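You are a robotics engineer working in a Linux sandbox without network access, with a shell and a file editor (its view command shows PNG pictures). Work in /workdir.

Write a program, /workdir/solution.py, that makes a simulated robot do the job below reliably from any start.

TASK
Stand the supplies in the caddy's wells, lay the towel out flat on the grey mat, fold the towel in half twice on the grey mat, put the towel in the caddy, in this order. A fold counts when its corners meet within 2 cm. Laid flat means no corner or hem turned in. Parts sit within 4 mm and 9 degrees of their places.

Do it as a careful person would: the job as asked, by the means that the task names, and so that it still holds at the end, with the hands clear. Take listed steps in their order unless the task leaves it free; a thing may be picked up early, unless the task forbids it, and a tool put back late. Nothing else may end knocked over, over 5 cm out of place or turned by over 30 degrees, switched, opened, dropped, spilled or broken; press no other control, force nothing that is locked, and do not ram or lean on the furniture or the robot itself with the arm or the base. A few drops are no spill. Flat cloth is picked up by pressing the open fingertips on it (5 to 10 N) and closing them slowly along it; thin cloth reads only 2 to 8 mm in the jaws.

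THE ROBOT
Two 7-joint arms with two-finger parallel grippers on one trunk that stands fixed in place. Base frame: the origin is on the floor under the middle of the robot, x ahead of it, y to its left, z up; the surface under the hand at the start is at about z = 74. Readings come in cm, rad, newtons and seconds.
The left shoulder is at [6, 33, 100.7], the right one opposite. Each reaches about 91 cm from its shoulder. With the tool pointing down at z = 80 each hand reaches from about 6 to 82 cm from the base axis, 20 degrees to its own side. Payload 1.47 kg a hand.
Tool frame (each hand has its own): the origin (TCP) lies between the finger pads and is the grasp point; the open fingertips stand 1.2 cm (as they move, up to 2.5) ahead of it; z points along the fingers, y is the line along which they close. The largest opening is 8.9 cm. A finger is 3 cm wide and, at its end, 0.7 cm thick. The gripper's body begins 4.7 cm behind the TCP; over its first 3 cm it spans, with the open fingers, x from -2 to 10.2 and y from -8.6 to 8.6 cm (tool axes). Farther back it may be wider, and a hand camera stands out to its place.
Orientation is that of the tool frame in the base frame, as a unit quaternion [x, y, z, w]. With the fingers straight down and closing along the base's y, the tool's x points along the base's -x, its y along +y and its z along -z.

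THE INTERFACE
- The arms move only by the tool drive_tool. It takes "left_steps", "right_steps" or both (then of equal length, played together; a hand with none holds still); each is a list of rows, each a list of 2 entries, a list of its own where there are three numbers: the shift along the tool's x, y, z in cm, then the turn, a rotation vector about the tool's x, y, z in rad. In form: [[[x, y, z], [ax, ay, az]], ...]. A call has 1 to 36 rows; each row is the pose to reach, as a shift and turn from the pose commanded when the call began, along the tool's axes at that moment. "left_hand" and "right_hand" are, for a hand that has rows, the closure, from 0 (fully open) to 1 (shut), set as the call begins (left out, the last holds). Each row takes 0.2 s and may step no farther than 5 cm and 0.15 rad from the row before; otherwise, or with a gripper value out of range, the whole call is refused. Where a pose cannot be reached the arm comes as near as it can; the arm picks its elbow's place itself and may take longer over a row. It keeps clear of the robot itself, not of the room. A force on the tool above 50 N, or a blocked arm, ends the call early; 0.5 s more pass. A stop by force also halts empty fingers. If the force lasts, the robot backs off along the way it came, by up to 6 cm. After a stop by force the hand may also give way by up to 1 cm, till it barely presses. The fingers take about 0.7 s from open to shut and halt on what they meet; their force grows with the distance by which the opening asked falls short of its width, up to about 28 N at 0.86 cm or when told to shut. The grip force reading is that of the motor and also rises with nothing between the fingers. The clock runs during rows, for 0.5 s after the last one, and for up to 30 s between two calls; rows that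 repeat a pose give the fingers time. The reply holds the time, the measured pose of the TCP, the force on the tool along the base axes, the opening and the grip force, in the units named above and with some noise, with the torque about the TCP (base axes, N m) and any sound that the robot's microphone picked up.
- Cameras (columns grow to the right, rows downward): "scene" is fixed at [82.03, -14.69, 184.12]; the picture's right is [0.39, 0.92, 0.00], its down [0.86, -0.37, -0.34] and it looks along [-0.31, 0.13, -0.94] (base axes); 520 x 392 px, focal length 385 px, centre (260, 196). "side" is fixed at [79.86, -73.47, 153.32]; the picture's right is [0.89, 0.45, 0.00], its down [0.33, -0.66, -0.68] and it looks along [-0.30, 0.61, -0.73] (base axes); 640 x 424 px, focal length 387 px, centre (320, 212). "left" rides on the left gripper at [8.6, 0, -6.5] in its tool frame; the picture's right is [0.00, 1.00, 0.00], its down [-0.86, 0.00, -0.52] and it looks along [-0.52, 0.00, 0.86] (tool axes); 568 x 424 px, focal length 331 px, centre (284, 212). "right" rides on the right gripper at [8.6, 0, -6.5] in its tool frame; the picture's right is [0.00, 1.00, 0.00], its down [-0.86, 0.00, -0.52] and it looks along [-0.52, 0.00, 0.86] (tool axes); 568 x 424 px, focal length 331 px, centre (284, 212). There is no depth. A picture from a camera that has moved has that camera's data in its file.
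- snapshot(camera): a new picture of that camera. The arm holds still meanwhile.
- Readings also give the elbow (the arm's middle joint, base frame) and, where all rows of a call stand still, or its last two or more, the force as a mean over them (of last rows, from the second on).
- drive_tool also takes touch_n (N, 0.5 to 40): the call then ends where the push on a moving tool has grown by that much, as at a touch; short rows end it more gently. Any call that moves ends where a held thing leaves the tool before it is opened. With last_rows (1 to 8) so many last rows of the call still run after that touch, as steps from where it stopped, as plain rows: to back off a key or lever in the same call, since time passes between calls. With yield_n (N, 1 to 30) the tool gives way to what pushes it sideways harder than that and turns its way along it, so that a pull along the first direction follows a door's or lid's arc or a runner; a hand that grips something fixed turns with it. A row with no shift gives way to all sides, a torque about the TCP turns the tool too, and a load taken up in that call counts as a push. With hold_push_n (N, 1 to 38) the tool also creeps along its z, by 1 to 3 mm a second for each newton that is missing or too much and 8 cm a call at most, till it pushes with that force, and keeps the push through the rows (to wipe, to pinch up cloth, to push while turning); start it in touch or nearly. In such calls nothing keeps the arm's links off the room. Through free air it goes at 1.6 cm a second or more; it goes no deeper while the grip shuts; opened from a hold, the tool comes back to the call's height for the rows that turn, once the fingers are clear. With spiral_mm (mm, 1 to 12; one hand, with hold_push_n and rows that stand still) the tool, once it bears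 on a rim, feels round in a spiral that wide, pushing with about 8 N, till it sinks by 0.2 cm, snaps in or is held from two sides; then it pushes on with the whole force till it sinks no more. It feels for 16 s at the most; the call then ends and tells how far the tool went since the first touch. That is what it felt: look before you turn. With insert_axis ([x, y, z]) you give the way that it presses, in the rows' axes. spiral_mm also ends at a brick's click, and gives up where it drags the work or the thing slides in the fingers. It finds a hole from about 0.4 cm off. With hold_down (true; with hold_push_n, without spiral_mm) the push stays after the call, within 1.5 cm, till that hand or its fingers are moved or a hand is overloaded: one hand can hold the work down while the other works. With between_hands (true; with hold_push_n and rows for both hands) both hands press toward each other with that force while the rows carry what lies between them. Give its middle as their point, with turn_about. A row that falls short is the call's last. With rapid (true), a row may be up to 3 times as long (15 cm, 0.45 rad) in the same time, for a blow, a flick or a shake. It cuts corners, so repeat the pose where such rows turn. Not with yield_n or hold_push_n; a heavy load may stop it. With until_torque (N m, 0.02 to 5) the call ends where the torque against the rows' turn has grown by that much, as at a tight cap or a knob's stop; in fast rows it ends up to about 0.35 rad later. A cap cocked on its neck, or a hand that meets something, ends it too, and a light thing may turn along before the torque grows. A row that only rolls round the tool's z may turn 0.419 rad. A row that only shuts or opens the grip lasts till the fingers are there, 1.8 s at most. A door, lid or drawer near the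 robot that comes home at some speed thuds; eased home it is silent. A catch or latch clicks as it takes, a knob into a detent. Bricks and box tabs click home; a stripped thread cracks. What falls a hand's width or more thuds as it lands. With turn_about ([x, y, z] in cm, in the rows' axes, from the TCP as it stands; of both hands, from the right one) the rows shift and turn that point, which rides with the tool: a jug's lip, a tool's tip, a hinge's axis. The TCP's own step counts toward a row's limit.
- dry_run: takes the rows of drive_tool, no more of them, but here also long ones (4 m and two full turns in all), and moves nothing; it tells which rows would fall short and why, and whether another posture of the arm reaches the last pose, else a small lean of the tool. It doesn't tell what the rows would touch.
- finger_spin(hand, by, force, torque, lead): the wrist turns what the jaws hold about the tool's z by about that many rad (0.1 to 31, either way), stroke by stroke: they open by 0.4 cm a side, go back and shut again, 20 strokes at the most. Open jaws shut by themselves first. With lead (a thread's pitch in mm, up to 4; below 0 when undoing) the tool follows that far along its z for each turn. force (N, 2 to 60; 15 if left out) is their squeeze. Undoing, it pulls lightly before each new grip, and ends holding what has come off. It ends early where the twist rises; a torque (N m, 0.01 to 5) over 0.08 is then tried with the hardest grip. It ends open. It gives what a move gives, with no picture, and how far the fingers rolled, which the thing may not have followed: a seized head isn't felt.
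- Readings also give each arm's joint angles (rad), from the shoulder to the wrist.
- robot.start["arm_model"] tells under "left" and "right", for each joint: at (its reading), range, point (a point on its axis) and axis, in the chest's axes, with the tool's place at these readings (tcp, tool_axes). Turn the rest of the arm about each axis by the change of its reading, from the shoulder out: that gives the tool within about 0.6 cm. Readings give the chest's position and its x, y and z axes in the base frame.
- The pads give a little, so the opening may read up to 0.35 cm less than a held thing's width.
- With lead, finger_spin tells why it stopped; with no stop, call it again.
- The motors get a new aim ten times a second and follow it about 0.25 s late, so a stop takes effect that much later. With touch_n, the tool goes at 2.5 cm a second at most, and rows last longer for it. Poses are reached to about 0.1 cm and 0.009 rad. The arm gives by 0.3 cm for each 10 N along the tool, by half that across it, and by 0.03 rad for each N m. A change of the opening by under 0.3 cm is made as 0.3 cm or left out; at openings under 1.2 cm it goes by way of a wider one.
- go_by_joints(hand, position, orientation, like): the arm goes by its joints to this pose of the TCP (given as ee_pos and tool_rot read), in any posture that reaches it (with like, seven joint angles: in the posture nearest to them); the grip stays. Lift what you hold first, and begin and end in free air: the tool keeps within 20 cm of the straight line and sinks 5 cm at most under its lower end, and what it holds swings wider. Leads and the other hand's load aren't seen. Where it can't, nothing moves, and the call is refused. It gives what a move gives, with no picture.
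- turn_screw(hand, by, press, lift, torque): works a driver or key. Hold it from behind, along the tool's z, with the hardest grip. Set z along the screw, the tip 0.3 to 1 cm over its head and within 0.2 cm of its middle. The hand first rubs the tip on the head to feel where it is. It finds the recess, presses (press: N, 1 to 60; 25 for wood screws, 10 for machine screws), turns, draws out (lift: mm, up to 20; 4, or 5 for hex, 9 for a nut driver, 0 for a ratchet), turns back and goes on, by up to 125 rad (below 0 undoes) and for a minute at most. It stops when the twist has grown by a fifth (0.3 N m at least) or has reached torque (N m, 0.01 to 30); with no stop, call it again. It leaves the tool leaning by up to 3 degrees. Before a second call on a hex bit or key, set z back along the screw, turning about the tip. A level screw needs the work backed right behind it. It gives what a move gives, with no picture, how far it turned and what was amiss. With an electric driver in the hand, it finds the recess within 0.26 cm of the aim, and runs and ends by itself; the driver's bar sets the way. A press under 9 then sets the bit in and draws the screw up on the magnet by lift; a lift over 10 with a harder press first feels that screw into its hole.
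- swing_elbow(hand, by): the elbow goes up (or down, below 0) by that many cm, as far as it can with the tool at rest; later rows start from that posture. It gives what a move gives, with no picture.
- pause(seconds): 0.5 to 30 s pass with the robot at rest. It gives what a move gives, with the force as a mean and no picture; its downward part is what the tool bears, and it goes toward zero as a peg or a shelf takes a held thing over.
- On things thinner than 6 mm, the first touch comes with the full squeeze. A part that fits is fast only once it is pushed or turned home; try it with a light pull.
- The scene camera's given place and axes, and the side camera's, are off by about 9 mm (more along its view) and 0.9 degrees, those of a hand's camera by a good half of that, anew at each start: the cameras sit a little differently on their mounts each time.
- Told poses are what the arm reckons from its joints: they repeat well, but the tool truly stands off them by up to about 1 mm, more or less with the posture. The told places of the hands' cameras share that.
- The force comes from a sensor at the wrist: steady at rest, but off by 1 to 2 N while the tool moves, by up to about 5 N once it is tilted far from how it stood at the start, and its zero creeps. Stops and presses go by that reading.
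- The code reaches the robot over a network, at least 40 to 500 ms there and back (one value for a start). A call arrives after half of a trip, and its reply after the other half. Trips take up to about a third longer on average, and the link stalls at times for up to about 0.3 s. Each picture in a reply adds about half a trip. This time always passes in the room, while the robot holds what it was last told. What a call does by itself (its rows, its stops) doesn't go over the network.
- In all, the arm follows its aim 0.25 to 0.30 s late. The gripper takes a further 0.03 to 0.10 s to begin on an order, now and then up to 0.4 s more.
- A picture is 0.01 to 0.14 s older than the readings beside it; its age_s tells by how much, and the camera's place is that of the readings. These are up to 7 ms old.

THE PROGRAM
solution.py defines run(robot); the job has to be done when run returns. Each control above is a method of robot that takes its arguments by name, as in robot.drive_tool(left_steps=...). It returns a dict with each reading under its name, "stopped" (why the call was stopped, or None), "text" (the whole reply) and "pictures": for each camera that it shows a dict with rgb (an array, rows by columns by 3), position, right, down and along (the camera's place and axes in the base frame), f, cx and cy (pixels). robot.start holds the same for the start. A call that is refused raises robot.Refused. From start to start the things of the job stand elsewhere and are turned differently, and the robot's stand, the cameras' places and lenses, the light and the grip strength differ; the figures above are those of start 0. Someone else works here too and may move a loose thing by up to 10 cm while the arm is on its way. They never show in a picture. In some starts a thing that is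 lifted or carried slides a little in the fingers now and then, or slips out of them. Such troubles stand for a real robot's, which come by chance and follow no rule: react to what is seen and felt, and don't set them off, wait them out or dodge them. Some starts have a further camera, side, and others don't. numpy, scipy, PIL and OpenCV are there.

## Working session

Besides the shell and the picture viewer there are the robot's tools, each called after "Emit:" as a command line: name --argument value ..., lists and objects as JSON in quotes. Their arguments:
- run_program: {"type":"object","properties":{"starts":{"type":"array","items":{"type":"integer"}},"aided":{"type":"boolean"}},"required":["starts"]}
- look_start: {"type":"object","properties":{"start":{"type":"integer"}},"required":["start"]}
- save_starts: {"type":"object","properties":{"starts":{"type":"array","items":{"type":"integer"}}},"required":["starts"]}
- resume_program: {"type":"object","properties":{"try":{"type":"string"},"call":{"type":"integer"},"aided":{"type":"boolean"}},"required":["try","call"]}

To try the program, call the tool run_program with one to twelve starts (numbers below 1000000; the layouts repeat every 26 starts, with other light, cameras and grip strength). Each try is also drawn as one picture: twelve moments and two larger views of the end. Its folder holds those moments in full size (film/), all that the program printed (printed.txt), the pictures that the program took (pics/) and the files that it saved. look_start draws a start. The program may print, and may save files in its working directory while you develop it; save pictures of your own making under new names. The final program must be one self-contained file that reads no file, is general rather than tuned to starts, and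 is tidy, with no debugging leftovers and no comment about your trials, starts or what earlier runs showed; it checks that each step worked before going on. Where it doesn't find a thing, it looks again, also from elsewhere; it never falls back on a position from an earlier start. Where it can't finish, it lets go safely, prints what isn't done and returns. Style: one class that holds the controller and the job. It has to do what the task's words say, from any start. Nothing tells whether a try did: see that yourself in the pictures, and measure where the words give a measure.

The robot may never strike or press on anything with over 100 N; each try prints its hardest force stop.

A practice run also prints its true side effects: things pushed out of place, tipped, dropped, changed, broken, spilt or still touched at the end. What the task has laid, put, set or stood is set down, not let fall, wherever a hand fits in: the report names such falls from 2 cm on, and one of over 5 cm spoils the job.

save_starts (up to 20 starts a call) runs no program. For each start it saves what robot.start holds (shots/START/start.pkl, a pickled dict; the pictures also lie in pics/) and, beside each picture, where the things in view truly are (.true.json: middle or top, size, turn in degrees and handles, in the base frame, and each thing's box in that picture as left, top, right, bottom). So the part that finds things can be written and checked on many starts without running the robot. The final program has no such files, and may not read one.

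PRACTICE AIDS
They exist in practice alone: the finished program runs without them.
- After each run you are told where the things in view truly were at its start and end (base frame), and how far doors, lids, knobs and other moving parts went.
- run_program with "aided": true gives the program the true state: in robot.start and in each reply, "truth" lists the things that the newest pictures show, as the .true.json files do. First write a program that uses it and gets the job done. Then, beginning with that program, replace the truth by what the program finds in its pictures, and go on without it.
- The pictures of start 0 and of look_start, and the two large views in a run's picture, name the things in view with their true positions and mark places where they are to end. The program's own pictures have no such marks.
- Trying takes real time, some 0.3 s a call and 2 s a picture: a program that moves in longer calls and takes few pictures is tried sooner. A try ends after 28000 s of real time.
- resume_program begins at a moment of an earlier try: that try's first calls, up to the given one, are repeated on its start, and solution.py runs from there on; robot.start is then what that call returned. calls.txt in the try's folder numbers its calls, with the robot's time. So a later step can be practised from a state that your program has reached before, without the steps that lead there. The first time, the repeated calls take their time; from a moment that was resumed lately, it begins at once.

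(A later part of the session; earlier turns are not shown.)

```bash
cd /workdir && cat src/e_spread*
```

```text
    # ---------------------------------------------------------------- handling cloth

    def find_mat(self):
        """Finds the mat, and plans the towel's place on it within the reach of both hands."""
        self.mat = self.search(MAT, 0.15)
        if self.mat is None:
            raise RuntimeError("the grey mat was not found")
        self.main = self.nearer(self.mat.place)
        self.other = "left" if self.main == "right" else "right"
        self.side = 1 if self.other == "left" else -1
        self.mat.axes = spin(wrap(angle(self.mat.turn[:, 0]), np.pi / 2))[:2, :2] * [1, self.side]
        self.bed = np.clip([self.farthest(79) - 15, (6 - self.farthest(86)) / 3], [-8.3, 0], [-2, 1.7])
        aside = ramp(abs(self.mat.place[1]), 28, 44)    # there one arm has to keep from under the other
        self.line = Record(first=self.on_mat(min(8 * aside - 17, self.farthest(81, 17)), 13 + 4 * aside),
                           along=self.way(*heading(-0.79 - 0.14 * aside)), out=self.way(*heading(0.78 - 0.14 * aside)))

    def farthest(self, radius, y=19):
        """How far out along its side of the mat the farther hand gets within that radius."""
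        x, y = (self.on_mat(0, y) - SHOULDER[self.other][:2]) @ self.mat.axes
        return np.sqrt(max(radius ** 2 - y ** 2, 0)) - x

    def way(self, x, y):
        """A direction on the mat: x away from the robot, y toward the farther hand's side."""
        return self.mat.axes @ [x, y]

    def on_mat(self, x, y):
        return self.mat.place[:2] + self.way(x, y)

    def outline(self, pic, height=0.3, limit=22):
        """The towel's outline at that height, and which of its points are real edges.

        Blue that lies more than limit past the caddy's middle is not the towel's.
        """
        teal = cv2.erode((self.likeness(pic, "teal") > 0.5).astype(np.uint8), np.ones((5, 5), np.uint8))
        self.foreign = self.ground(pic, 5 * np.argwhere(teal[::5, ::5])[:, ::-1], 2)
        mask = (self.likeness(pic, "blue") > 0.5).astype(np.uint8)
        uv = np.argwhere(mask)
        mask[tuple(uv.T)] = (self.ground(pic, uv[:, ::-1], 0) - self.caddy.place[:2]) @ self.caddy.turn[:2, 1] < limit
        mask = cv2.morphologyEx(mask, cv2.MORPH_CLOSE, np.ones((5, 5), np.uint8))
        uv = max(cv2.findContours(mask, cv2.RETR_EXTERNAL, cv2.CHAIN_APPROX_NONE)[0],
                 key=cv2.contourArea, default=np.zeros((1, 1, 2), int))[:, 0]
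        blind = cv2.dilate(pic.hidden.astype(np.uint8), np.ones((5, 5), np.uint8), borderValue=1)
        points = self.ground(pic, uv, height)
        return Record(points=points, real=blind[uv[:, 1], uv[:, 0]] == 0,
                      area=cv2.contourArea(points.astype(np.float32)))

    def room(self, points):
        """How far these places are from the caddy and from other cloth."""
        outside = abs((points - self.caddy.place[:2]) @ self.caddy.turn[:2, :2]) - [12.5, 13.75]
        return np.minimum(norm(np.maximum(outside, 0)), norm(points[:, None] - self.foreign).min(1, initial=99))

    def is_free(self, pose, opening):
        """Whether open fingers in that pose keep off the caddy and other cloth."""
        fingers = np.vstack([box((-1.5, 0, 1.5), np.linspace(-1, 1, 7) * (opening / 2 + thick), (z,))
                             for thick, z in ((0.8, 0), (2.1, -2.8))])
        return self.room((pose[:3] + fingers @ attitude(pose[3], pose[4:]).T)[:, :2]).min() > 0.7

    def survey(self, first, size=50):
        """The towel's whole outline, looked for at that place first."""
        for xy in (first, self.on_mat(0, 0), self.in_caddy(28, -5), self.in_caddy(0, 0), self.on_mat(25, -20 * self.side)):
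            for distance in (size, size + 7, size + 14):
                hand = self.main if norm(xy[:2] - self.mat.place[:2]) < 30 else self.nearer(xy)
                self.use(hand)
                seen = self.outline(self.look(hand, xy, distance, -self.bearing(hand, xy), 0.4))
                if seen.area < 70:
                    break
                if seen.real.all() or distance > size + 10:
                    return seen.points
                xy = (seen.points.min(0) + seen.points.max(0)) / 2
        raise RuntimeError("the towel was not found")

    def spot_corner(self, hand, corner, outward, radius=4.0, layers=1):
        """The corner near that place that juts out that way, as the hand's camera sees it now.

        Of several layers, it is the corner of the square that holds them all.
        """
        seen = self.outline(self.picture(hand), 0.3 if layers == 1 else 1.0)
        near = seen.points[seen.real & (norm(seen.points - corner) < radius)]
        tip = near[np.argmax(near @ outward)] if len(near) else None
        if tip is None or norm(tip - corner) > radius - 0.3:
            return None
        if layers == 1:
            return tip
        hems = heading(angle(outward) + np.array([-1, 1]) * np.pi / 4)
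        return (near[norm(near - tip) < 2.5] @ hems.T).max(0) @ hems

    def pinch_pose(self, hand, middle, inward, opening, tilt):
        """The pose in which open fingertips touch down across a hem; it leans along the hem if it must."""
        yaw = self.easy(hand, middle, angle(inward) + np.pi / 2, np.pi)
        along = across(inward) * np.sign(across(inward) @ heading(self.bearing(hand, middle)))
        pose = self.reach(hand, spot(middle, 2, yaw, inward * tilt), along)
        if norm(pose[4:]) > 0.8:
            pose = self.reach(hand, spot(middle, 2, yaw, inward * tilt))
        dip = abs(attitude(yaw, pose[4:])[2])
        return spot(middle + along * min(1.05, 2.8 * dip[0]), 0.3 + 1.5 * dip[0] + (opening / 2 + 0.7) * dip[1],
                    yaw, pose[4:])

    @staticmethod
    def above(pose, height):
        """The pose drawn back along the fingers to that much higher."""
        fingers = attitude(0, pose[4:])[:, 2]
        return pose + np.r_[fingers / min(fingers[2], -0.7) * height * [1, 1, 0], 0, 0, 0] + UP * height

    def has_cloth(self, *hands):
        return all(0.14 < self.opening(hand) < 3.5 for hand in hands)

    def pinch(self, hand, pose, opening, sweep=None):
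        """Presses the open fingertips on the cloth, shuts them and lifts them a little.

        With a sweep, the hand follows the outer finger inward, which scoops up all layers of an edge.
        """
        self.go(hand, *[self.above(pose, height) for height in (2.5, 1, 0.5)], opening=opening, touch_n=8)
        self.hold([hand], 5, hold_push_n=7)
        if sweep is None:
            for share in (0.5, 0):
                self.hold([hand], 2, opening * share, hold_push_n=7)
        else:
            shift = np.r_[0.2 * opening * sweep, 0]
            for share in (0.7, 0.4, 0):
                row = [(shift @ self.axes(hand)).tolist(), [0, 0, 0]]
                self.drive({hand: [row] * 3}, opening * share, hold_push_n=7)
            pose = pose + np.r_[3 * shift, 0, 0, 0]
        self.go(hand, self.above(pose, 2), step=2)
        return self.has_cloth(hand)

    def aim(self, hand, corner, offset, inward, along, opening, tilt):
        """A pinch at that offset from a corner, or as little farther in as leaves the fingers free."""
        for extra in np.arange(0, 7, 0.5):
            for bite in (offset + extra * along, offset + extra * unit(inward + along)):
                pose = self.pinch_pose(hand, corner + bite, inward, opening, tilt)
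                if self.is_free(pose, opening):
                    self.bites[hand] = bite
                    return pose
        return None

    def take_corner(self, hand, corner, inward, along=np.zeros(2), inset=1.0, opening=4.0, tilt=0.1,
                    aside=1.6, radius=4.0, layers=1):
        """Pinches a corner after a close look: across the tip, or across a hem that runs along."""
        for more in (0, 0.6, 1.2):
            style = aside * along + (inset + more) * inward, inward, along, opening + more, tilt
            pose = self.aim(hand, corner, *style)
            if pose is None or not self.hover(hand, self.above(pose, 7), opening + more):
                return False
            corner = self.spot_corner(hand, corner, -unit(inward + along), radius, layers)
            pose = None if corner is None else self.aim(hand, corner, *style)
            if pose is None:
                return False
            if (self.pinch(hand, pose, opening + more, None if layers == 1 else inward)
                    and self.opening(hand) > PLY * (layers - 0.5)):
                return True
            self.hold([hand], 2, opening)
        return False

    def take_tip(self, hand, points, tip):
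        """Pinches a tip of the outline; a hand that has to lean shuts across its lean."""
        inward = unit(points[norm(points - tip) < 6].mean(0) - tip)
        if norm(self.reach(hand, spot(tip, 2, 0))[4:]) < 0.05:
            return self.take_corner(hand, tip, inward, radius=7)
        hems = sorted((heading(angle(inward) + half) for half in (np.pi / 4, -np.pi / 4)),
                      key=lambda hem: abs(hem @ heading(self.bearing(hand, tip))))
        return self.take_corner(hand, tip, *hems, radius=7)

    def take_edge(self, ends, **style):
        """Pinches both ends of a hem, given the other hand's end first, with the towel beyond it."""
        along = unit(ends[1] - ends[0])
        inward = across(along) * self.side
        return (self.take_corner(self.other, ends[0], inward, along, **style)
                and self.take_corner(self.main, ends[1], inward, -along, **style))

    def carry(self, ways, step=3.5, settle=0):
        """Moves hands that hold the towel; tells whether they still do."""
        return self.move(ways, step, settle) and self.has_cloth(*ways)

    def carry_both(self, *pairs, **pace):
        return self.carry(dict(zip((self.other, self.main), zip(*pairs))), **pace)

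    def release(self, *hands, opening=3.0):
        self.hold(hands, 2, opening)
        self.move({hand: [self.above(self.pose(hand), 3), self.pose(hand) + UP * 10] for hand in hands}, step=3)

    def drop_towel(self):
        """Lets down on the mat whatever the hands hold of the towel."""
        for hand in (self.other, self.main):
            if hand not in self.parked and self.now[hand + "_grip_force"] > 5:
                pose = self.pose(hand)
                if self.has_cloth(hand) and pose[2] > 5:
                    goal = self.on_mat(-12, 12 if hand == self.other else -12)
                    self.go(hand, spot(goal, pose[2], pose[3]), spot(goal, 4, pose[3]), step=3.5)
                self.release(hand)

    def stretch(self, pair, most):
        """Draws the hands apart, with poses pair(width), until the cloth pulls; gives that width, or 0."""
        slack = None
        for width in np.arange(min(self.gap(), most - 4), most, 1.2):
            self.move(dict(zip((self.other, self.main), zip(pair(width)))), step=2, settle=1)
            line = unit(self.tcp("right") - self.tcp("left"))
            pull = np.subtract(self.now["left_ft_force"], self.now["right_ft_force"]) @ line / 2
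            slack = min(pull, 0.8) if slack is None else slack
            if pull > slack + 1.2:
                return (width - 0.7 * ramp(pull - slack, 2, 4)) * self.has_cloth(*HANDS)
        return 0

    def gap(self):
        return norm(self.pose("left")[:3] - self.pose("right")[:3])

    # ---------------------------------------------------------------- spreading the towel

    def take_heap(self, points):
        """The main hand takes the towel by a tip that juts out, or else by its middle."""
        main, middle = self.main, points.mean(0)
        free = points[self.room(points) > 2]
        self.use(main)
        if np.ptp(np.vstack([free, middle]), axis=0).max() < 4 or self.floor(middle):
            aim = self.reach(main, spot(middle, 2, self.bearing(main, middle) + np.pi))
            return self.hover(main, aim + UP * 12, 5) and self.pinch(main, aim, 5)
        handy = unit(self.mat.place[:2] - middle) * min(norm(self.mat.place[:2] - middle) / 50, 0.5)
        merit = (norm(free - middle) - np.maximum(norm(free - SHOULDER[main][:2]) - 76, 0)
                 + (free - middle) @ (handy + self.random.normal(0, 0.1, 2)))
        return self.take_tip(main, points, free[np.argmax(merit)])

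    def lay_long(self):
        """Hangs the towel from the main hand and draws it down in a line across the mat."""
        main, pose, first, along = self.main, self.pose(self.main), self.line.first, self.line.along
        yaw = self.easy(main, first, angle(along) + np.pi / 2, np.pi)
        far = max(run for run in range(30, 59) if run == 30 or norm(first + along * run - SHOULDER[main][:2]) < 82)
        up = [spot(pose, 14, pose[3]), spot((pose[:2] + self.on_mat(12, 0)) / 2, 38, pose[3]), spot(first + along * far, 54, yaw)]
        down = [spot(first + along * run, height, yaw) for run, height in ((far, 51), (min(far, 48), 45), (21, 21), (2, 4), (0, 2))]
        if not self.carry({main: up}, settle=8) or not self.carry({main: down}):
            return False
        self.release(main)
        return True

    def find_diagonal(self, points):
        """Takes the towel by two opposite corners: whatever hangs lowest from a hand is a corner."""
        first, along = self.line.first, self.line.along
        held = self.take_heap(points)
        for _ in range(3):
            if not held or not self.lay_long():
                return False
            points = self.survey(first + along * 24, 58)
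            tip = points[np.argmax(norm(points - first))]
            end = points[np.argmax(norm(points - tip))]
            held = self.take_tip(self.main, points, tip)
            if held and norm(tip - end) > 46:
                return self.take_tip(self.other, points, end)
        return False

    def hem_line(self, pic, start, end):
        """How clearly a hem shows between two corners; one under another flap doesn't."""
        marks = start + np.linspace(0.25, 0.85, 25)[:, None, None] * (end - start)
        marks = marks + np.linspace(-1.2, 1.2, 17)[:, None] * across(unit(end - start))
        lines = np.nan_to_num(self.sample(pic, "crease", (marks - pic.position[:2]) / (pic.position[2] - 0.7)))
        return np.percentile(lines.max(1), 20)

    def find_long_hem(self):
        """Lays the towel, held by its diagonal, as two triangles; takes and lays the top one's long hem."""
        main, other, first, along, out = self.main, self.other, self.line.first, self.line.along, self.line.out
        yaws, width = [self.pose(hand)[3] for hand in (other, main)], self.gap() - 2

        def pair(width, off=21, height=30):
            return [spot(first + out * off + along * run, height, yaw) for run, yaw in zip((0, width), yaws)]

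        width = self.carry_both(pair(width, 2, 14), pair(width)) and self.stretch(pair, 55)
        legs = (21, 26), (11, 13), (-1, 3), (-3, 1.5)
        if not width or not self.carry_both(*[pair(width - 1, *leg) for leg in legs], step=3):
            return False
        self.release(main)
        pic, held = self.look(main, first + along * 25 + out * 12, 44, lean=0.4), self.pose(other)[:2]
        points = self.outline(pic).points
        flaps = -99 * ((points - held) @ out < 10)
        far, near = (points[np.argmax(points @ (out + share * along) + flaps)] for share in (0.6, -0.6))
        end = points[np.argmax(points @ (along - 0.3 * out))]
        far_line = self.hem_line(pic, held, far) * (max(30, norm(far - end) - 2) < norm(far - held) < 44)
        near_line = self.hem_line(pic, end, near) * (max(33, norm(near - held) + 3) < norm(near - end) < 44)
        if near_line > max(far_line, 2 * (far_line > 0)) and norm(near - SHOULDER[other][:2]) < 85:
            if not self.take_tip(main, points, end):
                return False
            self.release(other)
            return self.take_tip(other, points, near) and self.lay(False)
        return far_line > 0 and self.take_tip(main, points, far) and self.lay(False, True)

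    def lay(self, toward, steep=False):
        """Hangs the towel from the long hem that the hands hold, and lays it across the mat."""
        hands, (x, y) = (self.other, self.main), self.bed + self.drift * toward
        far = self.farthest(86, y + 18.7) - x
        starts, width = [self.pose(hand) for hand in hands], self.gap() - 3
        square = angle(self.way(1, 0)) + np.pi / 2
        yaws = [pose[3] + wrap(square - pose[3], np.pi) * (not steep) for pose in starts]

        def pair(width, ahead=3 if toward else -12 - x, height=36):
            return [spot(self.on_mat(x + ahead, y + 18.7 - run), height, yaw) for run, yaw in zip((0, width), yaws)]

        if toward or not steep:
            lift = [[spot(pose, 12, pose[3]) for pose in starts]]
        else:
            over, slack = self.on_mat(-10, y - 8), starts[1] + 0.08 * (starts[0] - starts[1])
            high = np.sqrt(max(width ** 2 - norm(over - starts[0][:2]) ** 2, 100))
            lift = [[starts[0], spot(slack, 8, yaws[1])], [starts[0], spot(over, high + 2, yaws[1])],
                    [starts[0] + UP * 18, spot(over, high + 20, yaws[1])]]
        width = self.carry_both(*lift, pair(width)) and self.stretch(pair, 42)
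        first = min(far, 22) if toward else -25.5 - x
        legs = (((first, 31), (first - 9, 24), (0, 12), (-10, 3), (-14, 1.2)) if toward else
                ((first, 32), (first + 10, 25), (min(far, first + 37), 4)))
        if not (width and self.carry_both(pair(width - 0.7, first, 34), step=3, settle=4)
                and self.carry_both(*[pair(width - 0.7, *leg) for leg in legs], step=3)):
            return False
        if toward:
            self.hold(hands, 2, 3.5)
            back = np.r_[self.way(-5, 0), 0, 0, 0, 0]
            lows = [spot(pose, 0.9 + 1.5 * np.sin(norm(pose[4:])), pose[3], pose[4:]) for pose in map(self.pose, hands)]
            self.move({hand: [low, low + back, low + back + UP * 10] for hand, low in zip(hands, lows)}, step=2)
        else:
            self.release(*hands)
        return True

    def measure(self, points):
        """An outline as four corners (near ones first, the other hand's first) and its faults."""
        local = (points - self.mat.place[:2]) @ self.mat.axes
        order = [np.argmax(local @ way) for way in ((-1, 1), (-1, -1), (1, -1), (1, 1))]
        corners, bows, fills = points[order], [], []
        contour = points.astype(np.float32)
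        for k, corner in enumerate(corners):
            along = unit(corners[k - 3] - corner + 1e-6)
            marks = corner + np.linspace(0.1, 0.9, 17)[:, None] * (corners[k - 3] - corner)
            bows.append(max(abs(cv2.pointPolygonTest(contour, mark.tolist(), True)) for mark in marks))
            ring = points[abs(norm(points - corner) - 3) < 0.3] - corner
            fills.append(np.ptp(wrap(np.arctan2(ring[:, 1], ring[:, 0]) - angle(along))) if len(ring) else np.pi)
        return Record(corners=corners, sides=norm(np.roll(corners, -1, 0) - corners), bows=np.array(bows),
                      angles=np.degrees(fills), area=cv2.contourArea(contour), local=local[order])

    def is_flat(self, shape):
        return (shape.area > 1190 and (abs(shape.sides - [39.6, 31.3, 39.6, 31.3]) < 1.4).all()
                and shape.bows.max() < 1.3 and shape.angles.max() < 112)

    def is_in_bed(self, shape):
        return ((abs(shape.local) < [25, 22.5]).all()
                and shape.local[3, 0] < max(self.farthest(84, shape.local[3, 1]), self.bed[0] + 16.5))

    def has_near_hem(self, shape):
        return (33 < shape.sides[0] < 43 and shape.bows[0] < 6 and shape.area > 900
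                and shape.local[:2, 0].min() > -25.8 and norm(shape.corners[0] - SHOULDER[self.other][:2]) < 84)

    def spread(self, xy):
        """Works on the towel, last seen at that place, until it lies flat in its place; gives its shape.

        The hem that trails in a lay comes out straight, so laying toward and away take turns.
        """
        toward, lays = False, 0
        while self.rounds > 0:
            self.rounds -= 1
            points, xy = self.survey(xy), self.on_mat(*self.bed)
            shape = self.measure(points)
            flat = self.is_flat(shape)
            if flat and self.is_in_bed(shape):
                return shape
            if flat and toward:
                self.drift = np.clip(self.drift + 0.6 * (self.bed - shape.local.mean(0)), -2, 2)
            if lays < 6 and self.has_near_hem(shape):
                toward = flat or not toward
                held = self.take_edge(shape.corners[:2], inset=0.9, opening=3.4)
                laid, lays = held and self.lay(toward), lays + (1 if held else 4)
            else:
                toward, lays = False, 0
                laid = self.find_diagonal(points) and self.find_long_hem()
            if not laid:
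                self.drop_towel()
        raise RuntimeError("the towel did not come right")
```

```bash
cd /workdir && cat src/f_fold*
```

```text
    # ---------------------------------------------------------------- folding and stowing

    def swing(self, ends, height, low, outwards, layers=1):
        """Leads held hems over in an arc to (corner, offset) each; looks at the corners on the way."""
        starts = {hand: self.pose(hand) for hand in ends}

        def arc(hand, legs):
            goal = np.add(*ends[hand])
            floor = low + 1.2 * norm(self.reach(hand, spot(goal, 2, 0))[4:])
            return [spot(starts[hand][:2] + (goal - starts[hand][:2]) * share, max(height * rise, floor), starts[hand][3])
                    for share, rise in legs]

        if not self.carry({hand: arc(hand, ((0.1, 0.55), (0.3, 0.95), (0.5, 1), (0.7, 0.9), (0.7, 0.9))) for hand in ends}, 2.5):
            return False
        for hand, outward in zip(ends, outwards):
            corner = self.spot_corner(hand, ends[hand][0], outward, 3, layers)
            ends[hand] = ends[hand][0] if corner is None else corner, ends[hand][1]
        if not self.carry({hand: arc(hand, ((0.9, 0.55), (1, 0), (1, 0))) for hand in ends}, 2.5):
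            return False
        self.release(*ends)
        return True

    def fold_once(self, flat):
        """Both hands lay the near hem on the far one.

        The top layer goes a little to the left, as the outer one takes the longer way in the next fold.
        """
        if not self.take_edge(flat.corners[:2], inset=0.8, opening=3.0):
            return False
        along = unit(flat.corners[2] - flat.corners[3])
        ahead, ends = across(along) * self.side, {}
        for hand, corner in ((self.other, flat.corners[3]), (self.main, flat.corners[2])):
            bite, tab = self.bites[hand], 0.45 if hand == "left" else 0.9
            ends[hand] = corner, (bite @ along - 0.7 * self.side) * along - (bite @ ahead + tab) * ahead
        return self.swing(ends, 7, 2, (unit(ahead - along), unit(ahead + along)))

    def far_side(self, shape):
        """A folded shape's far corners, right and left, and its directions to the left and ahead."""
        near, far = shape.corners[:2][::-self.side], shape.corners[2:][::self.side]
        left = unit(near[1] - near[0] + far[1] - far[0])
        return *far, left, -across(left)

    def fold_again(self, strip):
        """One hand lays the strip's right end on its left end."""
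        first, last, left, ahead = self.far_side(strip)
        self.use(self.main)
        if not self.take_corner(self.main, first, left, -ahead, inset=0.8, opening=3.2, tilt=0.15, aside=6, layers=2):
            return False
        bite = self.bites[self.main]
        offset = (bite @ ahead) * ahead - (bite @ left + 0.8) * left
        return self.swing({self.main: (last, offset)}, 10, 2.5, [unit(ahead + left)], 2)

    def folded(self, shape, length, width):
        """Looks at the towel where that shape lay; gives its new shape if it has that size, else None."""
        shape = self.measure(self.survey(shape.corners.mean(0), 22 + 0.6 * length))
        excess = shape.sides - [length, width, length, width]
        return shape if -2 < excess.min() and excess.max() < 2.2 and shape.bows.max() < 1.6 else None

    def fold(self, flat):
        """Folds the towel in half twice; gives the stack's shape, or None."""
        strip = self.fold_once(flat) and self.folded(flat, 40.2, 15.6)
        return strip and self.fold_again(strip) and self.folded(strip, 20.3, 16)

    def clear_stack(self, stack):
        """Slides the stack from the caddy, by a fingertip on its crease, until open fingers fit at its corners."""
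        for _ in range(3):
            right, corner, left, ahead = self.far_side(stack)
            if self.is_free(spot(corner - 2 * (left + ahead), 0, angle(left + ahead)), WIDE + 1):
                return stack
            hand, xy = self.main, right + 3 * left - 8 * ahead
            pose = self.reach(hand, spot(xy, 0.5, self.bearing(hand, xy) + np.pi))
            self.use(hand)
            if self.hover(hand, pose + UP * 5, 0):
                self.go(hand, pose + UP * 3, pose, step=1, touch_n=3)
                row = np.r_[-left, 0] @ self.axes(hand)
                self.drive({hand: [[(row * run).tolist(), [0, 0, 0]] for run in (0, 1, 2, 3, 3)]}, hold_push_n=3)
                self.rise(hand, 8)
            stack = self.folded(stack, 20.3, 16)
            if not stack:
                break
        return None

    def take_stack(self, hand, corner, inward):
        """Gathers all four corners: the fingertips stand on the mat at both sides of them, and shut."""
        yaw, side = self.easy(hand, corner, angle(inward)), across(inward)
        for width in (8.2, 7.4, 6.6, 5.8):
            if not self.hover(hand, spot(corner + 2.5 * inward, 7, yaw), WIDE):
                break
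            seen = self.outline(self.picture(hand), 1.0)
            near = seen.points[seen.real & (norm(seen.points - corner) < 9)]
            if len(near) < 20:
                break
            near = near[np.argsort(near @ inward)]
            low, high = np.minimum.accumulate(near @ side), np.maximum.accumulate(near @ side)
            k = np.searchsorted(high - low, width) - 1
            corner = near[0]
            grip = self.reach(hand, spot(inward * (near[k] @ inward - 1.5) + side * (low[k] + high[k]) / 2, 0, yaw))
            grip[2] = abs(attitude(yaw, grip[4:])[2, :2]) @ [1.5, 5] - 1.25
            self.go(hand, grip + UP * 4, grip + UP * 1.5, grip + UP * 0.3, touch_n=5)
            self.hold([hand], 3, hold_push_n=4)
            if self.pose(hand)[2] > grip[2] + 0.55:
                continue
            for opening in (7.5, 6, 4, 0):
                self.hold([hand], 2, opening, hold_push_n=4)
            self.go(hand, grip + UP * 4, spot(grip[:2] + 4 * inward, 7, yaw), step=2)
            if self.has_cloth(hand) and not self.shows_cloth(hand, corner + np.linspace(1.5, 3, 4)[:, None] * inward):
                return True
            self.go(hand, grip + UP * 3, step=2)
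            self.release(hand, opening=self.opening(hand) + 2.5)
        return False

    def shows_cloth(self, hand, points):
        pic = self.picture(hand)
        return np.nan_to_num(self.sample(pic, "blue", (points - pic.position[:2]) / pic.position[2])).mean() > 0.5

    def stow(self, stack):
        """Hangs the stack from its corners, turns it a quarter and draws it down into the bin."""
        self.look_at_caddy()
        stack = self.clear_stack(stack)
        if not stack:
            return False
        _, corner, left, ahead = self.far_side(stack)
        hand, inward = self.nearer(corner + [0, 7]), -unit(left + ahead)
        self.use(hand)
        if not self.take_stack(hand, corner, inward):
            return False
        yaw = self.pose(hand)[3]
        turned = yaw + wrap(angle(self.caddy.turn[:, 0]) - angle(ahead) - np.pi / 2)

        def over_bin(run, height):
            return spot(self.in_caddy(8.3 - 0.79 * run, BIN_Y - 6 + 0.61 * run), height, turned)

        up = spot(corner + 20 * inward, 22, yaw), spot(corner + 24 * inward, 30, yaw)
        if not self.carry({hand: [*up, over_bin(20, 31)]}, 3, settle=4):
            return False
        pic = self.picture(hand)
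        pic.hidden |= cv2.dilate((self.likeness(pic, "blue") > 0.3).astype(np.uint8), np.ones((9, 9), np.uint8)) > 0
        self.follow_caddy([pic])
        down = over_bin(20, 28), over_bin(20, 24), over_bin(14, 18), over_bin(3, 3.5), over_bin(0, 1)
        if not self.carry({hand: down}, 2):
            return False
        for opening in (2.5, 3.7):
            self.hold([hand], 2, opening)
        self.release(hand, opening=4.8)
        return self.lies_in_bin(self.look_at_caddy())

    def lies_in_bin(self, pic):
        seen = self.outline(pic, 2, 8.5)
        local = (seen.points - self.in_caddy(0, BIN_Y)[:2]) @ self.caddy.turn[:2, :2]
        return 200 < seen.area < 400 and (abs(local) < [13.5, 11.5]).all()

    # ---------------------------------------------------------------- the job

    def stow_towel(self):
        """Spreads, folds and stows the towel; begins anew when one of these goes wrong."""
        self.find_mat()
        xy = self.in_caddy(28, -5)
        while True:
            self.done = 1
            flat = self.spread(xy)
            self.done = 2
            stack = self.fold(flat)
            self.done += bool(stack)
            if stack and self.stow(stack):
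                return
            self.drop_towel()
            xy = self.on_mat(*self.bed)

    def run(self):
        try:
            self.prepare()
            self.stand_supplies()
            self.stow_towel()
            for name in self.empty_wells(self.look_at_caddy()):
                print(f"Not done: the {name} no longer shows in its well.")
        except (RuntimeError, self.robot.Refused) as trouble:
            print(f"Not done: {', '.join(STEPS[self.done:])} ({trouble}).")
            self.let_go()
        for hand in HANDS:
            self.park(hand)


def run(robot):
    Job(robot).run()
```

```bash
cd /workdir && cat src/d_supplies.py
```

```text
    # ---------------------------------------------------------------- getting to know the table

    def prepare(self):
        for hand in HANDS:
            self.park(hand)
            shots = [self.robot.start["pictures"][hand]]
            for twist in (0, 1.3, -2.6):
                self.go(hand, self.pose(hand) + [0, 0, 0, twist, 0, 0], opening=WIDE)
                shots.append(self.robot.snapshot(camera=hand)["pictures"][hand])
            self.set_mount(hand, shots)
            self.go(hand, self.pose(hand) + [0, 0, 0, 1.3, 0, 0])

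    def search(self, thing, enough):
        """Finds the caddy or the mat: from the scene camera, else along the table; then from near."""
        for y in (None, 15, -15, 45, -45):
            xy = np.array([48, y or 0])
            if y is not None:
                self.use(self.nearer(xy))
            pic = self.picture("scene") if y is None else self.look(self.nearer(xy), xy, 55, lean=0.3)
            guess = self.locate(thing, [pic], xy, 90)
            if guess.score > enough / 2 and 25 < guess.place[0] < 75:
                hand = self.nearer(guess.place)
                self.use(hand)
                pics = [self.look(hand, guess.place, 22 + thing.radius, twist) for twist in (-1.3, 1.3)]
                found = max((self.fit(thing, pics, guess.place, spin(k * np.pi / 2) @ guess.turn, 2.0)
                             for k in range(4)), key=lambda found: found.score)
                if found.score > enough:
                    return found
        return None

    def find_caddy(self):
        self.caddy = self.search(CADDY, 0.36)
        if self.caddy is None:
            raise RuntimeError("the caddy was not found")
        self.parked.discard("right")

    def in_caddy(self, x, y, z=0.0):
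        return self.caddy.place + self.caddy.turn @ [x, y, z]

    def floor(self, xy):
        inside = abs((xy - self.caddy.place[:2]) @ self.caddy.turn[:2, :2]) < [12.5, 13.75]
        return CADDY_FLOOR * inside.all(-1)

    # ---------------------------------------------------------------- the supplies

    def well(self, name):
        thing = SUPPLIES[name]
        return Record(place=self.in_caddy(thing.well, WELLS_Y, CADDY_FLOOR + thing.middle),
                      turn=self.caddy.turn @ spin(np.pi / 2))

    def is_seated(self, name, found):
        return norm(found.place - self.well(name).place) < 0.6 and found.turn[2, 2] > 0.97

    def is_in_bin(self, found):
        return norm(found.place[:2] - self.in_caddy(0, BIN_Y)[:2]) < 5

    def list_supplies(self):
        """Looks over the table beside and beyond the wells for supplies that stand there."""
        pics = []
        for x, y, twist in ((-4, 18, 0.4), (14, 20, -0.5), (28, 12, 0.4)):
            xy = self.in_caddy(x, y)
            self.use(self.nearer(xy))
            pics.append(self.look(self.nearer(xy), xy, 44, twist, 0.15))
        for name, thing in SUPPLIES.items():
            found = self.locate(thing, pics, self.in_caddy(14, 12), 35, floor=self.floor)
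            if found.score > 0.15:
                self.places[name] = found

    @staticmethod
    def likeliest(fits, expected):
        """The best fit; between like ones, that in which the thing's top points as expected."""
        return max(fits, key=lambda found: found.score + 0.1 * (found.turn[:, 2] @ expected.turn[:, 2] > 0.9))

    def rest_fit(self, thing, pics, near, radius, expected):
        """The best fit among all the ways in which a thing can rest on the table."""
        return self.likeliest([self.locate(thing, pics, near, radius, rest, self.floor) for rest in RESTS], expected)

    def propped_fit(self, thing, pics, found, guess):
        """The best fit of a thing that leans on something, near a fit on the table or a first guess."""
        middle, seeds = thing.parts[0][2].mean(0), ((found, 3.0), (found, 3.0), (found, 0.3), (guess, 0.3))
        turns = np.vstack([turn(self.random.normal(0, size, (2000, 3))) @ seed.turn for seed, size in seeds])
        middles = np.repeat([seed.place + seed.turn @ middle for seed, _ in seeds], 2000, 0)
        places = middles - turns @ middle + self.random.normal([0, 0, 0.7], 0.9, middles.shape)
        clear = places[:, 2] + (turns[:, 2] @ thing.hull.T).min(1) > -0.5
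        return self.fit(thing, pics, places[clear], turns[clear], 0.7, ANY_WAY)

    def examine(self, name, guess, expected):
        """Looks at a supply from three sides to tell how it stands or lies."""
        thing, xy, hand = SUPPLIES[name], guess.place[:2], self.nearer(guess.place)
        self.use(hand)
        pics = [self.look(hand, xy, 26 if self.floor(xy) else 40, twist) for twist in (-2.0, 0, 2.0)]
        if norm(xy - self.caddy.place[:2]) < 15:
            self.follow_caddy(pics)
        found = self.rest_fit(thing, pics, xy, 6, expected)
        propped = self.propped_fit(thing, pics, found, guess)
        found, free = (propped, ANY_WAY) if propped.score > found.score + 0.12 else (found, ON_TABLE)
        if abs(found.turn[2, 2]) < 0.9 or free is ANY_WAY:
            middle, other = thing.parts[0][2].mean(0), found.turn @ turn([np.pi, 0, 0])
            flipped = self.fit(thing, pics, found.place + (found.turn - other) @ middle, other, 0.3, free)
            found = self.likeliest([found, flipped], expected)
        return found

    def hunt(self, name):
        """Finds a supply that is not where it was last seen, wherever and however it lies."""
        last, doubts = self.places.pop(name, self.well(name)), []
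        spots = [self.in_caddy(x, y) for x in (0, 25, 42) for y in (-32, -5, 22)]
        for xy in sorted([last.place, *spots], key=lambda xy: norm(xy - last.place)):
            self.use(self.nearer(xy))
            guess = self.rest_fit(SUPPLIES[name], [self.look(self.nearer(xy), xy, 46, lean=0.3)], xy, 30, last)
            if guess.score > 0.3 and all(norm(guess.place - seen.place) > 4 for seen in doubts):
                doubts.append(self.examine(name, guess, last))
                if doubts[-1].score > 0.6:
                    break
        found = max(doubts, key=lambda found: found.score, default=None)
        if found is None or found.score < 0.35:
            raise RuntimeError(f"the {name} was not found")
        self.places[name] = found

    def clutter(self, name):
        """Points on the caddy and on the other supplies, which the hand has to miss."""
        xs, ys = np.arange(-12.5, 13), np.linspace(-13.75, 6.85, 21)
        points = np.vstack([box(xs, ys[[0, -1]], (3,)), box(xs[[0, -1]], ys, (3,)), box(xs, (8.5, 12), (2,))])
        points = [self.caddy.place + points @ self.caddy.turn.T]
        for other, found in self.places.items():
            if other != name:
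                hull = SUPPLIES[other].hull
                hull = np.vstack([hull, (hull[:, None] + hull).reshape(-1, 3)[::1 + len(hull) // 4] / 2])
                points.append(found.place + hull @ found.turn.T)
        return np.vstack(points)

    def strain(self, hand, pose, opening, clutter):
        """How awkward a pose is: near clutter or the table, leaning, twisted or hard to reach."""
        axes = attitude(pose[3], pose[4:])
        x, y, z = ((clutter - pose[:3]) @ axes).T
        y = abs(y) - opening / 2
        fingers = np.max([abs(x) - 1.6, -y, 0.9 * (y - 0.8 + 0.48 * z), z], 0)
        body = np.max([-3.5 - x, x - 10.5, y - 4.5, z + 7], 0)
        camera = pose[:3] + axes @ [10.2, 0, -7.2]
        gap = min(np.minimum(fingers, body).min(), camera[2] - 1.5)
        outward = ((camera - self.caddy.place) @ self.caddy.turn[:, :2] - [45, 28]).max()
        twist = abs(pose[3] - self.bearing(hand, pose) - np.pi)
        span, lean = self.span(hand, pose[:3], pose[4:]), norm(pose[4:])
        return (3 * max(0.7 - gap, 0) + 0.15 * max(outward, 0) + lean + 20 * max(lean - 1.1, 0)
                + 0.15 * twist + 5 * max(twist - 2.3, 0) + max(span - SPAN, 0) + 0.3 * max(24 - span, 0))

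    def grips(self, name, found):
        """Ways to take a supply: the closing line's yaw, the width, and the tilt seen along it."""
        thing, axis = SUPPLIES[name], found.turn[:, 2]
        if thing.sides > 4 and abs(axis[2]) < 0.985:
            lines = [(angle(axis), thing.size[0])]
        elif thing.sides > 4:
            lines = [(k * np.pi / 6, thing.size[0]) for k in range(6)]
        else:
            level = abs(found.turn[2, :2]).min() + 0.15
            lines = [(angle(found.turn[:, k]) + np.pi / 2, thing.size[k]) for k in (0, 1) if abs(found.turn[2, k]) < level]
        return [(yaw + half, width, np.arctan2(axis[:2] @ heading(yaw + half), axis[2]))
                for yaw, width in lines for half in (0, np.pi)]

    def goals(self, name, found, yaw, tilt):
        """Where a supply so gripped may go next: (price, place, the hand's yaw, its new tilt).

        One that stands goes to its well. One that has fallen is laid in the bin, where a
        leaning hand has room to take it and stand it up.
        """
        thing, square = SUPPLIES[name], angle(self.caddy.turn[:, 0]) + np.pi / 2
        if found.turn[2, 2] > 0.985:
            first = square + (yaw - angle(found.turn[:, 0]) if thing.sides <= 4 else 0)
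            return [(0, None, first + k * 2 * np.pi / thing.sides, 0) for k in range(thing.sides)]
        side = np.sign(tilt)
        return [*[(0, self.in_caddy(0, BIN_Y - 2), square + k * np.pi / 6, 0) for k in range(12)],
                (4, self.in_caddy(0, BIN_Y), square + (np.pi if side > 0 else 0), side * np.pi / 2),
                (8, self.in_caddy(0, BIN_Y), square, side * np.pi)]

    def plan(self, name, found):
        """The easiest pair of a grip on a supply and a place to put it."""
        thing, clutter, plans = SUPPLIES[name], self.clutter(name), []
        stands = found.turn[2, 2] > 0.985
        foot = found.place[2] + (thing.hull @ found.turn[2]).min()
        for hand in HANDS:
            for yaw, width, tilt in self.grips(name, found):
                yaw = self.easy(hand, found.place, yaw)
                ahead = -heading(yaw)
                outward = ahead * np.sign(ahead @ heading(self.bearing(hand, found.place)))
                for lean in (0, 1.05) if self.is_in_bin(found) and not stands else (0,):
                    grip = self.reach(hand, spot(found.place, foot + 3.5, yaw, ahead * lean), outward)
                    axes = attitude(yaw, grip[4:])
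                    grip[:3] = found.place + axes[:, 2] * 0.6
                    grip[2] = max(grip[2], foot + (thing.grip if stands else 0.3) + 1.5 * abs(axes[2, 0]))
                    cost = (self.strain(hand, grip, width + 2, clutter) + 0.7 * (hand in self.parked)
                            + 0.8 * (width > thing.size[1]))
                    for price, xy, new_yaw, new_tilt in self.goals(name, found, yaw, tilt):
                        plan = Record(hand=hand, grip=grip, width=width, xy=xy, lean=grip[4:] @ ahead - tilt + new_tilt,
                                      yaw=new_yaw - angle(self.caddy.turn[:, 0]),
                                      place=axes.T @ (found.place - grip[:3]), turn=axes.T @ found.turn)
                        plan.cost = cost + price + self.strain(hand, self.put_pose(name, plan), width + 1, clutter)
                        plans.append(plan)
        return min(plans, key=lambda plan: plan.cost)

    def put_pose(self, name, plan):
        """The hand's pose at which the thing it holds rests at its goal."""
        xy = self.well(name).place if plan.xy is None else plan.xy
        yaw = self.easy(plan.hand, xy, plan.yaw + angle(self.caddy.turn[:, 0]))
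        lean = -heading(yaw) * plan.lean
        axes = attitude(yaw, lean)
        z = CADDY_FLOOR - (SUPPLIES[name].hull @ (axes @ plan.turn)[2]).min()
        return np.r_[np.r_[xy[:2], z] - axes @ plan.place, yaw, lean]

    def pick(self, name):
        """Takes a supply where it was last seen; gives the plan it was taken by, or None."""
        thing, found = SUPPLIES[name], self.places[name]
        plan = self.plan(name, found)
        hand, top = plan.hand, found.place[2] + (thing.hull @ found.turn[2]).max()
        self.use(hand)
        twist = plan.grip[3] - self.bearing(hand, plan.grip) - np.pi
        pics = [self.look(hand, found.place, 25, twist - np.copysign(0.9, twist))]
        seen = self.fit(thing, pics, found.place, found.turn, 0.8)
        if seen.score < 0.3:
            return None
        plan = self.plan(name, seen)
        if plan.hand != hand:
            hand = plan.hand
            self.use(hand)
        hover = plan.grip + UP * (top + 1.3 + 1.5 * np.sin(norm(plan.grip[4:])) - plan.grip[2])
        if not self.travel(hand, hover, opening=plan.width + 2):
            return None
        pics.append(self.picture(hand))
        found = self.places[name] = self.fit(thing, pics, seen.place, seen.turn, 0.3)
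        if self.match(thing, pics[1:], found.place[None], found.turn[None], 0.3)[0] < 0.25:
            return None
        twist = wrap(angle((found.turn @ seen.turn.T)[:, 0])) if thing.sides <= 4 or found.turn[2, 2] < 0.985 else 0
        grip = spot(plan.grip[:2] + (found.place - seen.place)[:2], plan.grip[2], plan.grip[3] + twist,
                    spin(twist)[:2, :2] @ plan.grip[4:])
        self.go(hand, grip + UP * (hover[2] - grip[2]), grip, step=1.0, settle=1, touch_n=4)
        short = self.pose(hand)[2] - grip[2]
        if short > 1:
            return None
        plan.place -= self.axes(hand)[2] * short
        self.hold([hand], 2, plan.width - 0.3)
        self.hold([hand], 2, 0)
        return plan if self.holds(plan) else None

    def holds(self, plan):
        return abs(self.opening(plan.hand) - plan.width) < 0.45

    def follow_caddy(self, pics):
        """Keeps track of the caddy, which slides at a light push."""
        found = self.fit(CADDY, pics, self.caddy.place, self.caddy.turn, 0.5, anchor=0.03)
        anew = self.locate(CADDY, pics, self.caddy.place, 25) if found.score < 0.2 else found
        self.caddy = anew if anew.score > found.score + 0.15 else found

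    def bring(self, name, plan, height, pics):
        """Brings the held supply that high over its goal, and looks where the caddy is."""
        hand, put = plan.hand, self.put_pose(name, plan)
        there = self.travel(hand, put + UP * height, put[2] + height, step=3.5)
        self.places[name] = Record(place=np.r_[self.pose(hand)[:2], 0], turn=self.axes(hand) @ plan.turn)
        if not there or not self.holds(plan):
            return False
        pics.append(self.picture(hand))
        self.follow_caddy(pics)
        return True

    def put(self, name, plan):
        """Sets the held supply down at its goal; tells whether it came to rest there."""
        hand, pics = plan.hand, []
        if not all(self.bring(name, plan, height, pics) for height in (CARRY, 4.5)):
            return False
        put, down = self.put_pose(name, plan), (-self.axes(hand)[2]).tolist()
        self.go(hand, *[put + UP * 3.5] * 3, put - UP * 0.7, step=0.35, touch_n=2.5)
        touch = self.pose(hand)[2]
        if plan.xy is None and touch > put[2] + 0.3:
            feel = dict(spiral_mm=4) if touch > put[2] + RIM - 0.4 else {}
            self.hold([hand], 3, hold_push_n=6, insert_axis=down, **feel)
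            if self.pose(hand)[2] > max(put[2] + RIM, touch - 0.8) - 0.4:
                plan.xy = self.in_caddy(0, BIN_Y)
                return self.put(name, plan)
        self.hold([hand], 2, plan.width + 1)
        self.go(hand, self.pose(hand) + UP * 3, self.pose(hand) + UP * 8, step=2.5)
        return True

    def shows_seated(self, name, pic, enough):
        well = self.well(name)
        found = self.fit(SUPPLIES[name], [pic], well.place, well.turn, 0.2, np.eye(6)[:2])
        return found.score > enough and self.is_seated(name, found)

    def looks_seated(self, name, hand):
        self.rise(hand, 18, opening=WIDE, settle=2)
        pic = self.picture(hand)
        self.follow_caddy([pic])
        return self.shows_seated(name, pic, 0.45)

    def look_at_caddy(self):
        """A picture across the bin toward the wells."""
        xy = self.in_caddy(0, 1)
        hand = self.nearer(xy)
        self.use(hand)
        twist = wrap(angle(self.caddy.turn[:, 1]) - self.bearing(hand, xy) - np.pi)
        pic = self.look(hand, xy, 38, np.clip(twist, -2, 2))
        self.follow_caddy([pic])
        return pic

    def empty_wells(self, pic):
        return [name for name in SUPPLIES if not self.shows_seated(name, pic, 0.25)]

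    def stand_supply(self, name):
        for _ in range(14):
            if name not in self.places:
                self.hunt(name)
            if self.is_seated(name, self.places[name]):
                return
            plan = self.pick(name)
            if plan and self.put(name, plan) and plan.xy is None and self.looks_seated(name, plan.hand):
                self.places[name] = self.well(name)
                return
            self.let_go()
            self.hunt(name)
        raise RuntimeError(f"the {name} does not stand in its well")

    def stand_supplies(self):
        self.find_caddy()
        self.list_supplies()
        for name in SUPPLIES:
            self.stand_supply(name)
        for name in self.empty_wells(self.look_at_caddy()):
            self.hunt(name)
            self.stand_supply(name)

    def let_go(self):
        """Sets down what a hand may still hold, opens it and lifts it clear."""
        for hand in HANDS:
            if hand not in self.parked:
                if self.now[hand + "_grip_force"] > 5 and self.opening(hand) > 0.14:
                    self.go(hand, self.pose(hand) * (1 - UP) + UP, step=1.0, touch_n=3)
                self.hold([hand], 2, min(self.opening(hand) + 2, WIDE))
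                self.rise(hand, 14, step=3)
```

```bash
cd /workdir && ls dev && cat dev/hooks.py dev/tell.py dev/run_job.py && cat /tmp/ev.sh && ls
```

```text
base0.py
base1.py
base2.py
base3.py
base4.py
base5.py
cal.py
cal2.py
cal3.py
events.py
faces.py
ftip.py
ftip2.py
hooks.py
mkres.py
mock.py
off.py
pinch_stats.py
queue.txt
res_f2.py
run_fold.py
run_job.py
run_list.py
run_reach.py
run_spread.py
run_stack.py
run_sup.py
stats.py
sup0.py
sup_stats.py
t1.py
t10.py
t11.py
t12.py
t13.py
t14.py
t15.py
t16.py
t17.py
t18.py
t2.py
t3.py
t4.py
t5.py
t6.py
t7.py
t8.py
t9.py
tell.py
tune.py


import pickle, time, traceback
np.set_printoptions(precision=2, suppress=True, linewidth=220)
_log = open('log.txt', 'w', buffering=1)
def log(*a): print(*a, file=_log)
def _short(v):
    if isinstance(v, Record):
        if hasattr(v, 'rgb'): return 'pic'
        return '{' + ' '.join(f'{k}={_short(x)}' for k, x in vars(v).items() if k not in ('parts', 'hull')) + '}'
    if isinstance(v, np.ndarray):
        if v.shape == (3, 3): return f'(yaw{np.degrees(angle(v[:,0])):.0f} z{v[:,2]})'
        return str(v) if v.size < 13 else f'array{v.shape}'
    if isinstance(v, (list, tuple)): return '[' + ','.join(_short(x) for x in v[:5]) + ']'
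    if isinstance(v, float): return f'{v:.2f}'
    return str(v)[:40]
class TimeUp(Exception): pass
class Dev(Job):
    cap = 1e9
    def __init__(s, robot):
        s.truth = {}; s.n = 0; s.t0 = time.time(); s.depth = 0; s.notes = []
        super().__init__(robot); s.note(robot.start)
        snap = robot.snapshot
        class R:
            Refused = robot.Refused; start = robot.start
            def __getattr__(_, k): return getattr(robot, k)
            def snapshot(_, camera):
                rep = snap(camera=camera); s.note(rep)
                tag = '/'.join([f.name for f in traceback.extract_stack() if f.name not in ('picture', 'look', 'snapshot', 'w', '<listcomp>', '<genexpr>')][-2:])
                pic = dict(rep['pictures'][camera]); pic['rgb'] = cv2.imencode('.png', pic['rgb'])[1]
                pickle.dump(dict(pic=pic, cam=camera, truth=s.truth, tag=tag, mounts=s.mounts, read={k: v for k, v in s.now.items() if k not in ('pictures', 'truth')}), open(f'snap{s.n:03d}_{camera}.pkl', 'wb'))
                log(' ' * s.depth, 'SNAP', s.n, camera, tag, f'wall={time.time()-s.t0:.0f}', s.tow() if s.mat is not None else ''); s.n += 1
                return rep
        s.robot = R()
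    def tow(s):
        t = s.truth.get('towel')
        return '' if not t else f"{(np.array(t['own_corners'])-np.r_[s.mat.place[:2],74]).ravel().round(1)} {t['lies_open']}"
    def note(s, rep):
        for t in rep.get('truth', []) or []: s.truth[t['name']] = t
    def drive(s, steps, opening=None, **kw):
        if s.now['t'] > s.cap: raise TimeUp()
        ok = super().drive(steps, opening, **kw); s.note(s.now)
        for h in steps: log(' ' * s.depth, f'drive {h[0]} n={len(steps[h])} t={s.now["t"]:.0f} o={_short(opening)}>{s.opening(h)}', s.pose(h), 'F', np.array(s.now[h + '_ft_force']), 'q', np.array(s.now[h + '_joint angles']).round(1), *kw, (s.now['stopped'] or '')[:110])
        if s.now['stopped'] and 'limit' in s.now['stopped']: s.notes.append('FORCE')
        return ok
    def move(s, ways, *a, **kw):
        ok = super().move(ways, *a, **kw)
        if not ok and not s.now['stopped']: log('SHORT', {h: w[-1] for h, w in ways.items()}, [l for l in s.now['text'].split('\n') if 'reach' in l]); s.notes.append('short')
        return ok
def trace(*names):
    for name in names:
        def wrapit(f, name):
            def w(s, *a, **kw):
                log(' ' * s.depth + '>' + name, *[_short(x) for x in a if not (isinstance(x, Record) and hasattr(x, 'parts'))]); s.depth += 1
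                try: r = f(s, *a, **kw)
                finally: s.depth -= 1
                t = s.truth.get(a[0]) if a and isinstance(a[0], str) else None
                log(' ' * s.depth + '<' + name, _short(r), *(['TRUE', t['centre'], t['yaw'], t['tilt']] if t else []))
                return r
            return w
        if hasattr(Dev, name): setattr(Dev, name, wrapit(getattr(Dev, name), name))
trace('clear_stack','take_heap','lay_long','hem_line','hover','take_stack','shows_cloth','folded','shows_seated','lies_in_bin','find_diagonal','find_long_hem','lay','measure','spot_corner','pinch','take_corner','stretch','drop_towel','spread','fold_once','fold_again','stow','set_mount', 'search', 'locate', 'fit', 'examine', 'hunt', 'plan', 'pick', 'put', 'looks_seated', 'stand_supply', 'go_by_joints', 'let_go')

def quick(j):
    """calibrate, find caddy and mat"""
    j.prepare(); j.find_caddy(); j.find_mat(); log('BED',j.bed)
def side_snap(j):
    j.robot.snapshot(camera='side' if 'side' in j.robot.start['pictures'] else 'scene')
def C4(j): return np.array(j.truth['towel']['own_corners'])-TABLE
def rel(j):
    C=C4(j); o=j.order; D=C[o]-np.r_[C[o[0],:2],0]
    return ' '.join(f'{x:.1f},{y:.1f}' for x,y,z in D[1:])+f' z{C[:,2].max():.1f} R{norm(C[:,None,:2]-C[:,:2]).max():.1f}'
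def say(*a): print(*a,end=' ',flush=True)
def after(j,name,f):
    g=getattr(j,name)
    def w(*a,**k):
        r=g(*a,**k); f(r,*a,**k); return r
    setattr(j,name,w)
def tell(j):
    aided='truth' in j.robot.start
    op=lambda: f"{100*j.truth['towel']['lies_open']:.0f}" if aided else ''
    after(j,'stand_supplies',lambda r: say(f'sup t={j.now["t"]:.0f}'))
    after(j,'empty_wells',lambda r,p: r and say('EMPTY',r))
    after(j,'lay_long',lambda r,*a: say('L' if r else 'L!'))
    after(j,'take_corner',lambda r,h,*a,**k: r or say('c!'+h[0]))
    after(j,'stretch',lambda r,*a: r or say('w0'))
    after(j,'hem_line',lambda r,*a: say(f'h{r:.0f}'))
    after(j,'lay',lambda r,toward,steep=False: say(('T' if toward else 'S' if steep else 'A')+('' if r else '!')))
    after(j,'is_flat',lambda r,s: say(op()+('f' if r else 'n')))
    after(j,'drop_towel',lambda r: say(f'DROP{j.now["t"]:.0f}'))
    def flat(r,xy):
        if r:
            say(f't={j.now["t"]:.0f}',(r.local.mean(0)-j.bed).round(1))
            if aided:
                C=C4(j); idx=[np.argmin(norm(C[:,:2]-c)) for c in r.corners]
                R,Lf=([1,2],[0,3]) if j.side>0 else ([0,3],[1,2])
                j.order=[idx[Lf[1]],idx[Lf[0]],idx[R[0]],idx[R[1]]]
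    after(j,'spread',flat)
    def folded(r,shape,length,width):
        if aided:
            C,o=C4(j),j.order
            say('\n f1 '+' '.join('%.1f,%.1f'%tuple((C[o[a]]-C[o[b]])[:2]) for a,b in ((1,0),(2,3))) if length>30 else '| f2 '+rel(j))
        say('ok' if r else 'BAD')
    after(j,'folded',folded)
    hasattr(j,'shows_cloth') and after(j,'shows_cloth',lambda r,h,p: say(f'left{int(r)} o{j.opening(h)}'))
    after(j,'pinch',lambda r,h,p,o,sw=None: sw is None or say(f'o{j.opening(h)}'))
    hasattr(j,'take_stack') and after(j,'take_stack',lambda r,*a: say('G' if r else 'G!'))
    def inbin(r,pic):
        seen=j.outline(pic,2,8.5); local=(seen.points-j.in_caddy(0,BIN_Y)[:2])@j.caddy.turn[:2,:2]
        say('\n bin',r,rel(j) if aided else '',f'a{seen.area:.0f}',local.min(0).round(1),local.max(0).round(1),f't={j.now["t"]:.0f}\n')
    after(j,'lies_in_bin',inbin)
    after(j,'clear_stack',lambda r,s: r is s or say('slid',r and rel(j) if aided else ''))
def run(robot):
    j=Dev(robot); tell(j); j.cap=1050
    try:
        j.prepare(); j.stand_supplies(); j.stow_towel(); side_snap(j); j.empty_wells(j.look_at_caddy())
        if j.now['t']<760:
            j.find_mat=lambda: None; j.stow_towel(); side_snap(j)
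    except TimeUp: say('TIME')
    except RuntimeError as e: say('ERR',e)
    print({n:j.notes.count(n) for n in set(j.notes)})
grep -nE "SHORT|<take_corner False|<spot_corner None|<pinch False|<hover False|<go_by_joints False|<lay False|<stretch 0|>drop_towel|<lay_long|limit|SNAP.*(survey|find_long_hem)" runs/$1/log.txt | awk -v s=$2 '/lay_long/{c=1} c' | sed 's/array//g; s/  */ /g; s/wall=.*//; s/out of reach, approached as far as the arm can: //' | cut -c1-210 | head -${2:-50}
__pycache__
dev
mk.sh
pics
runs
sh2.py
shots
show.py
solution.py
src
start0
tools.py
v
```

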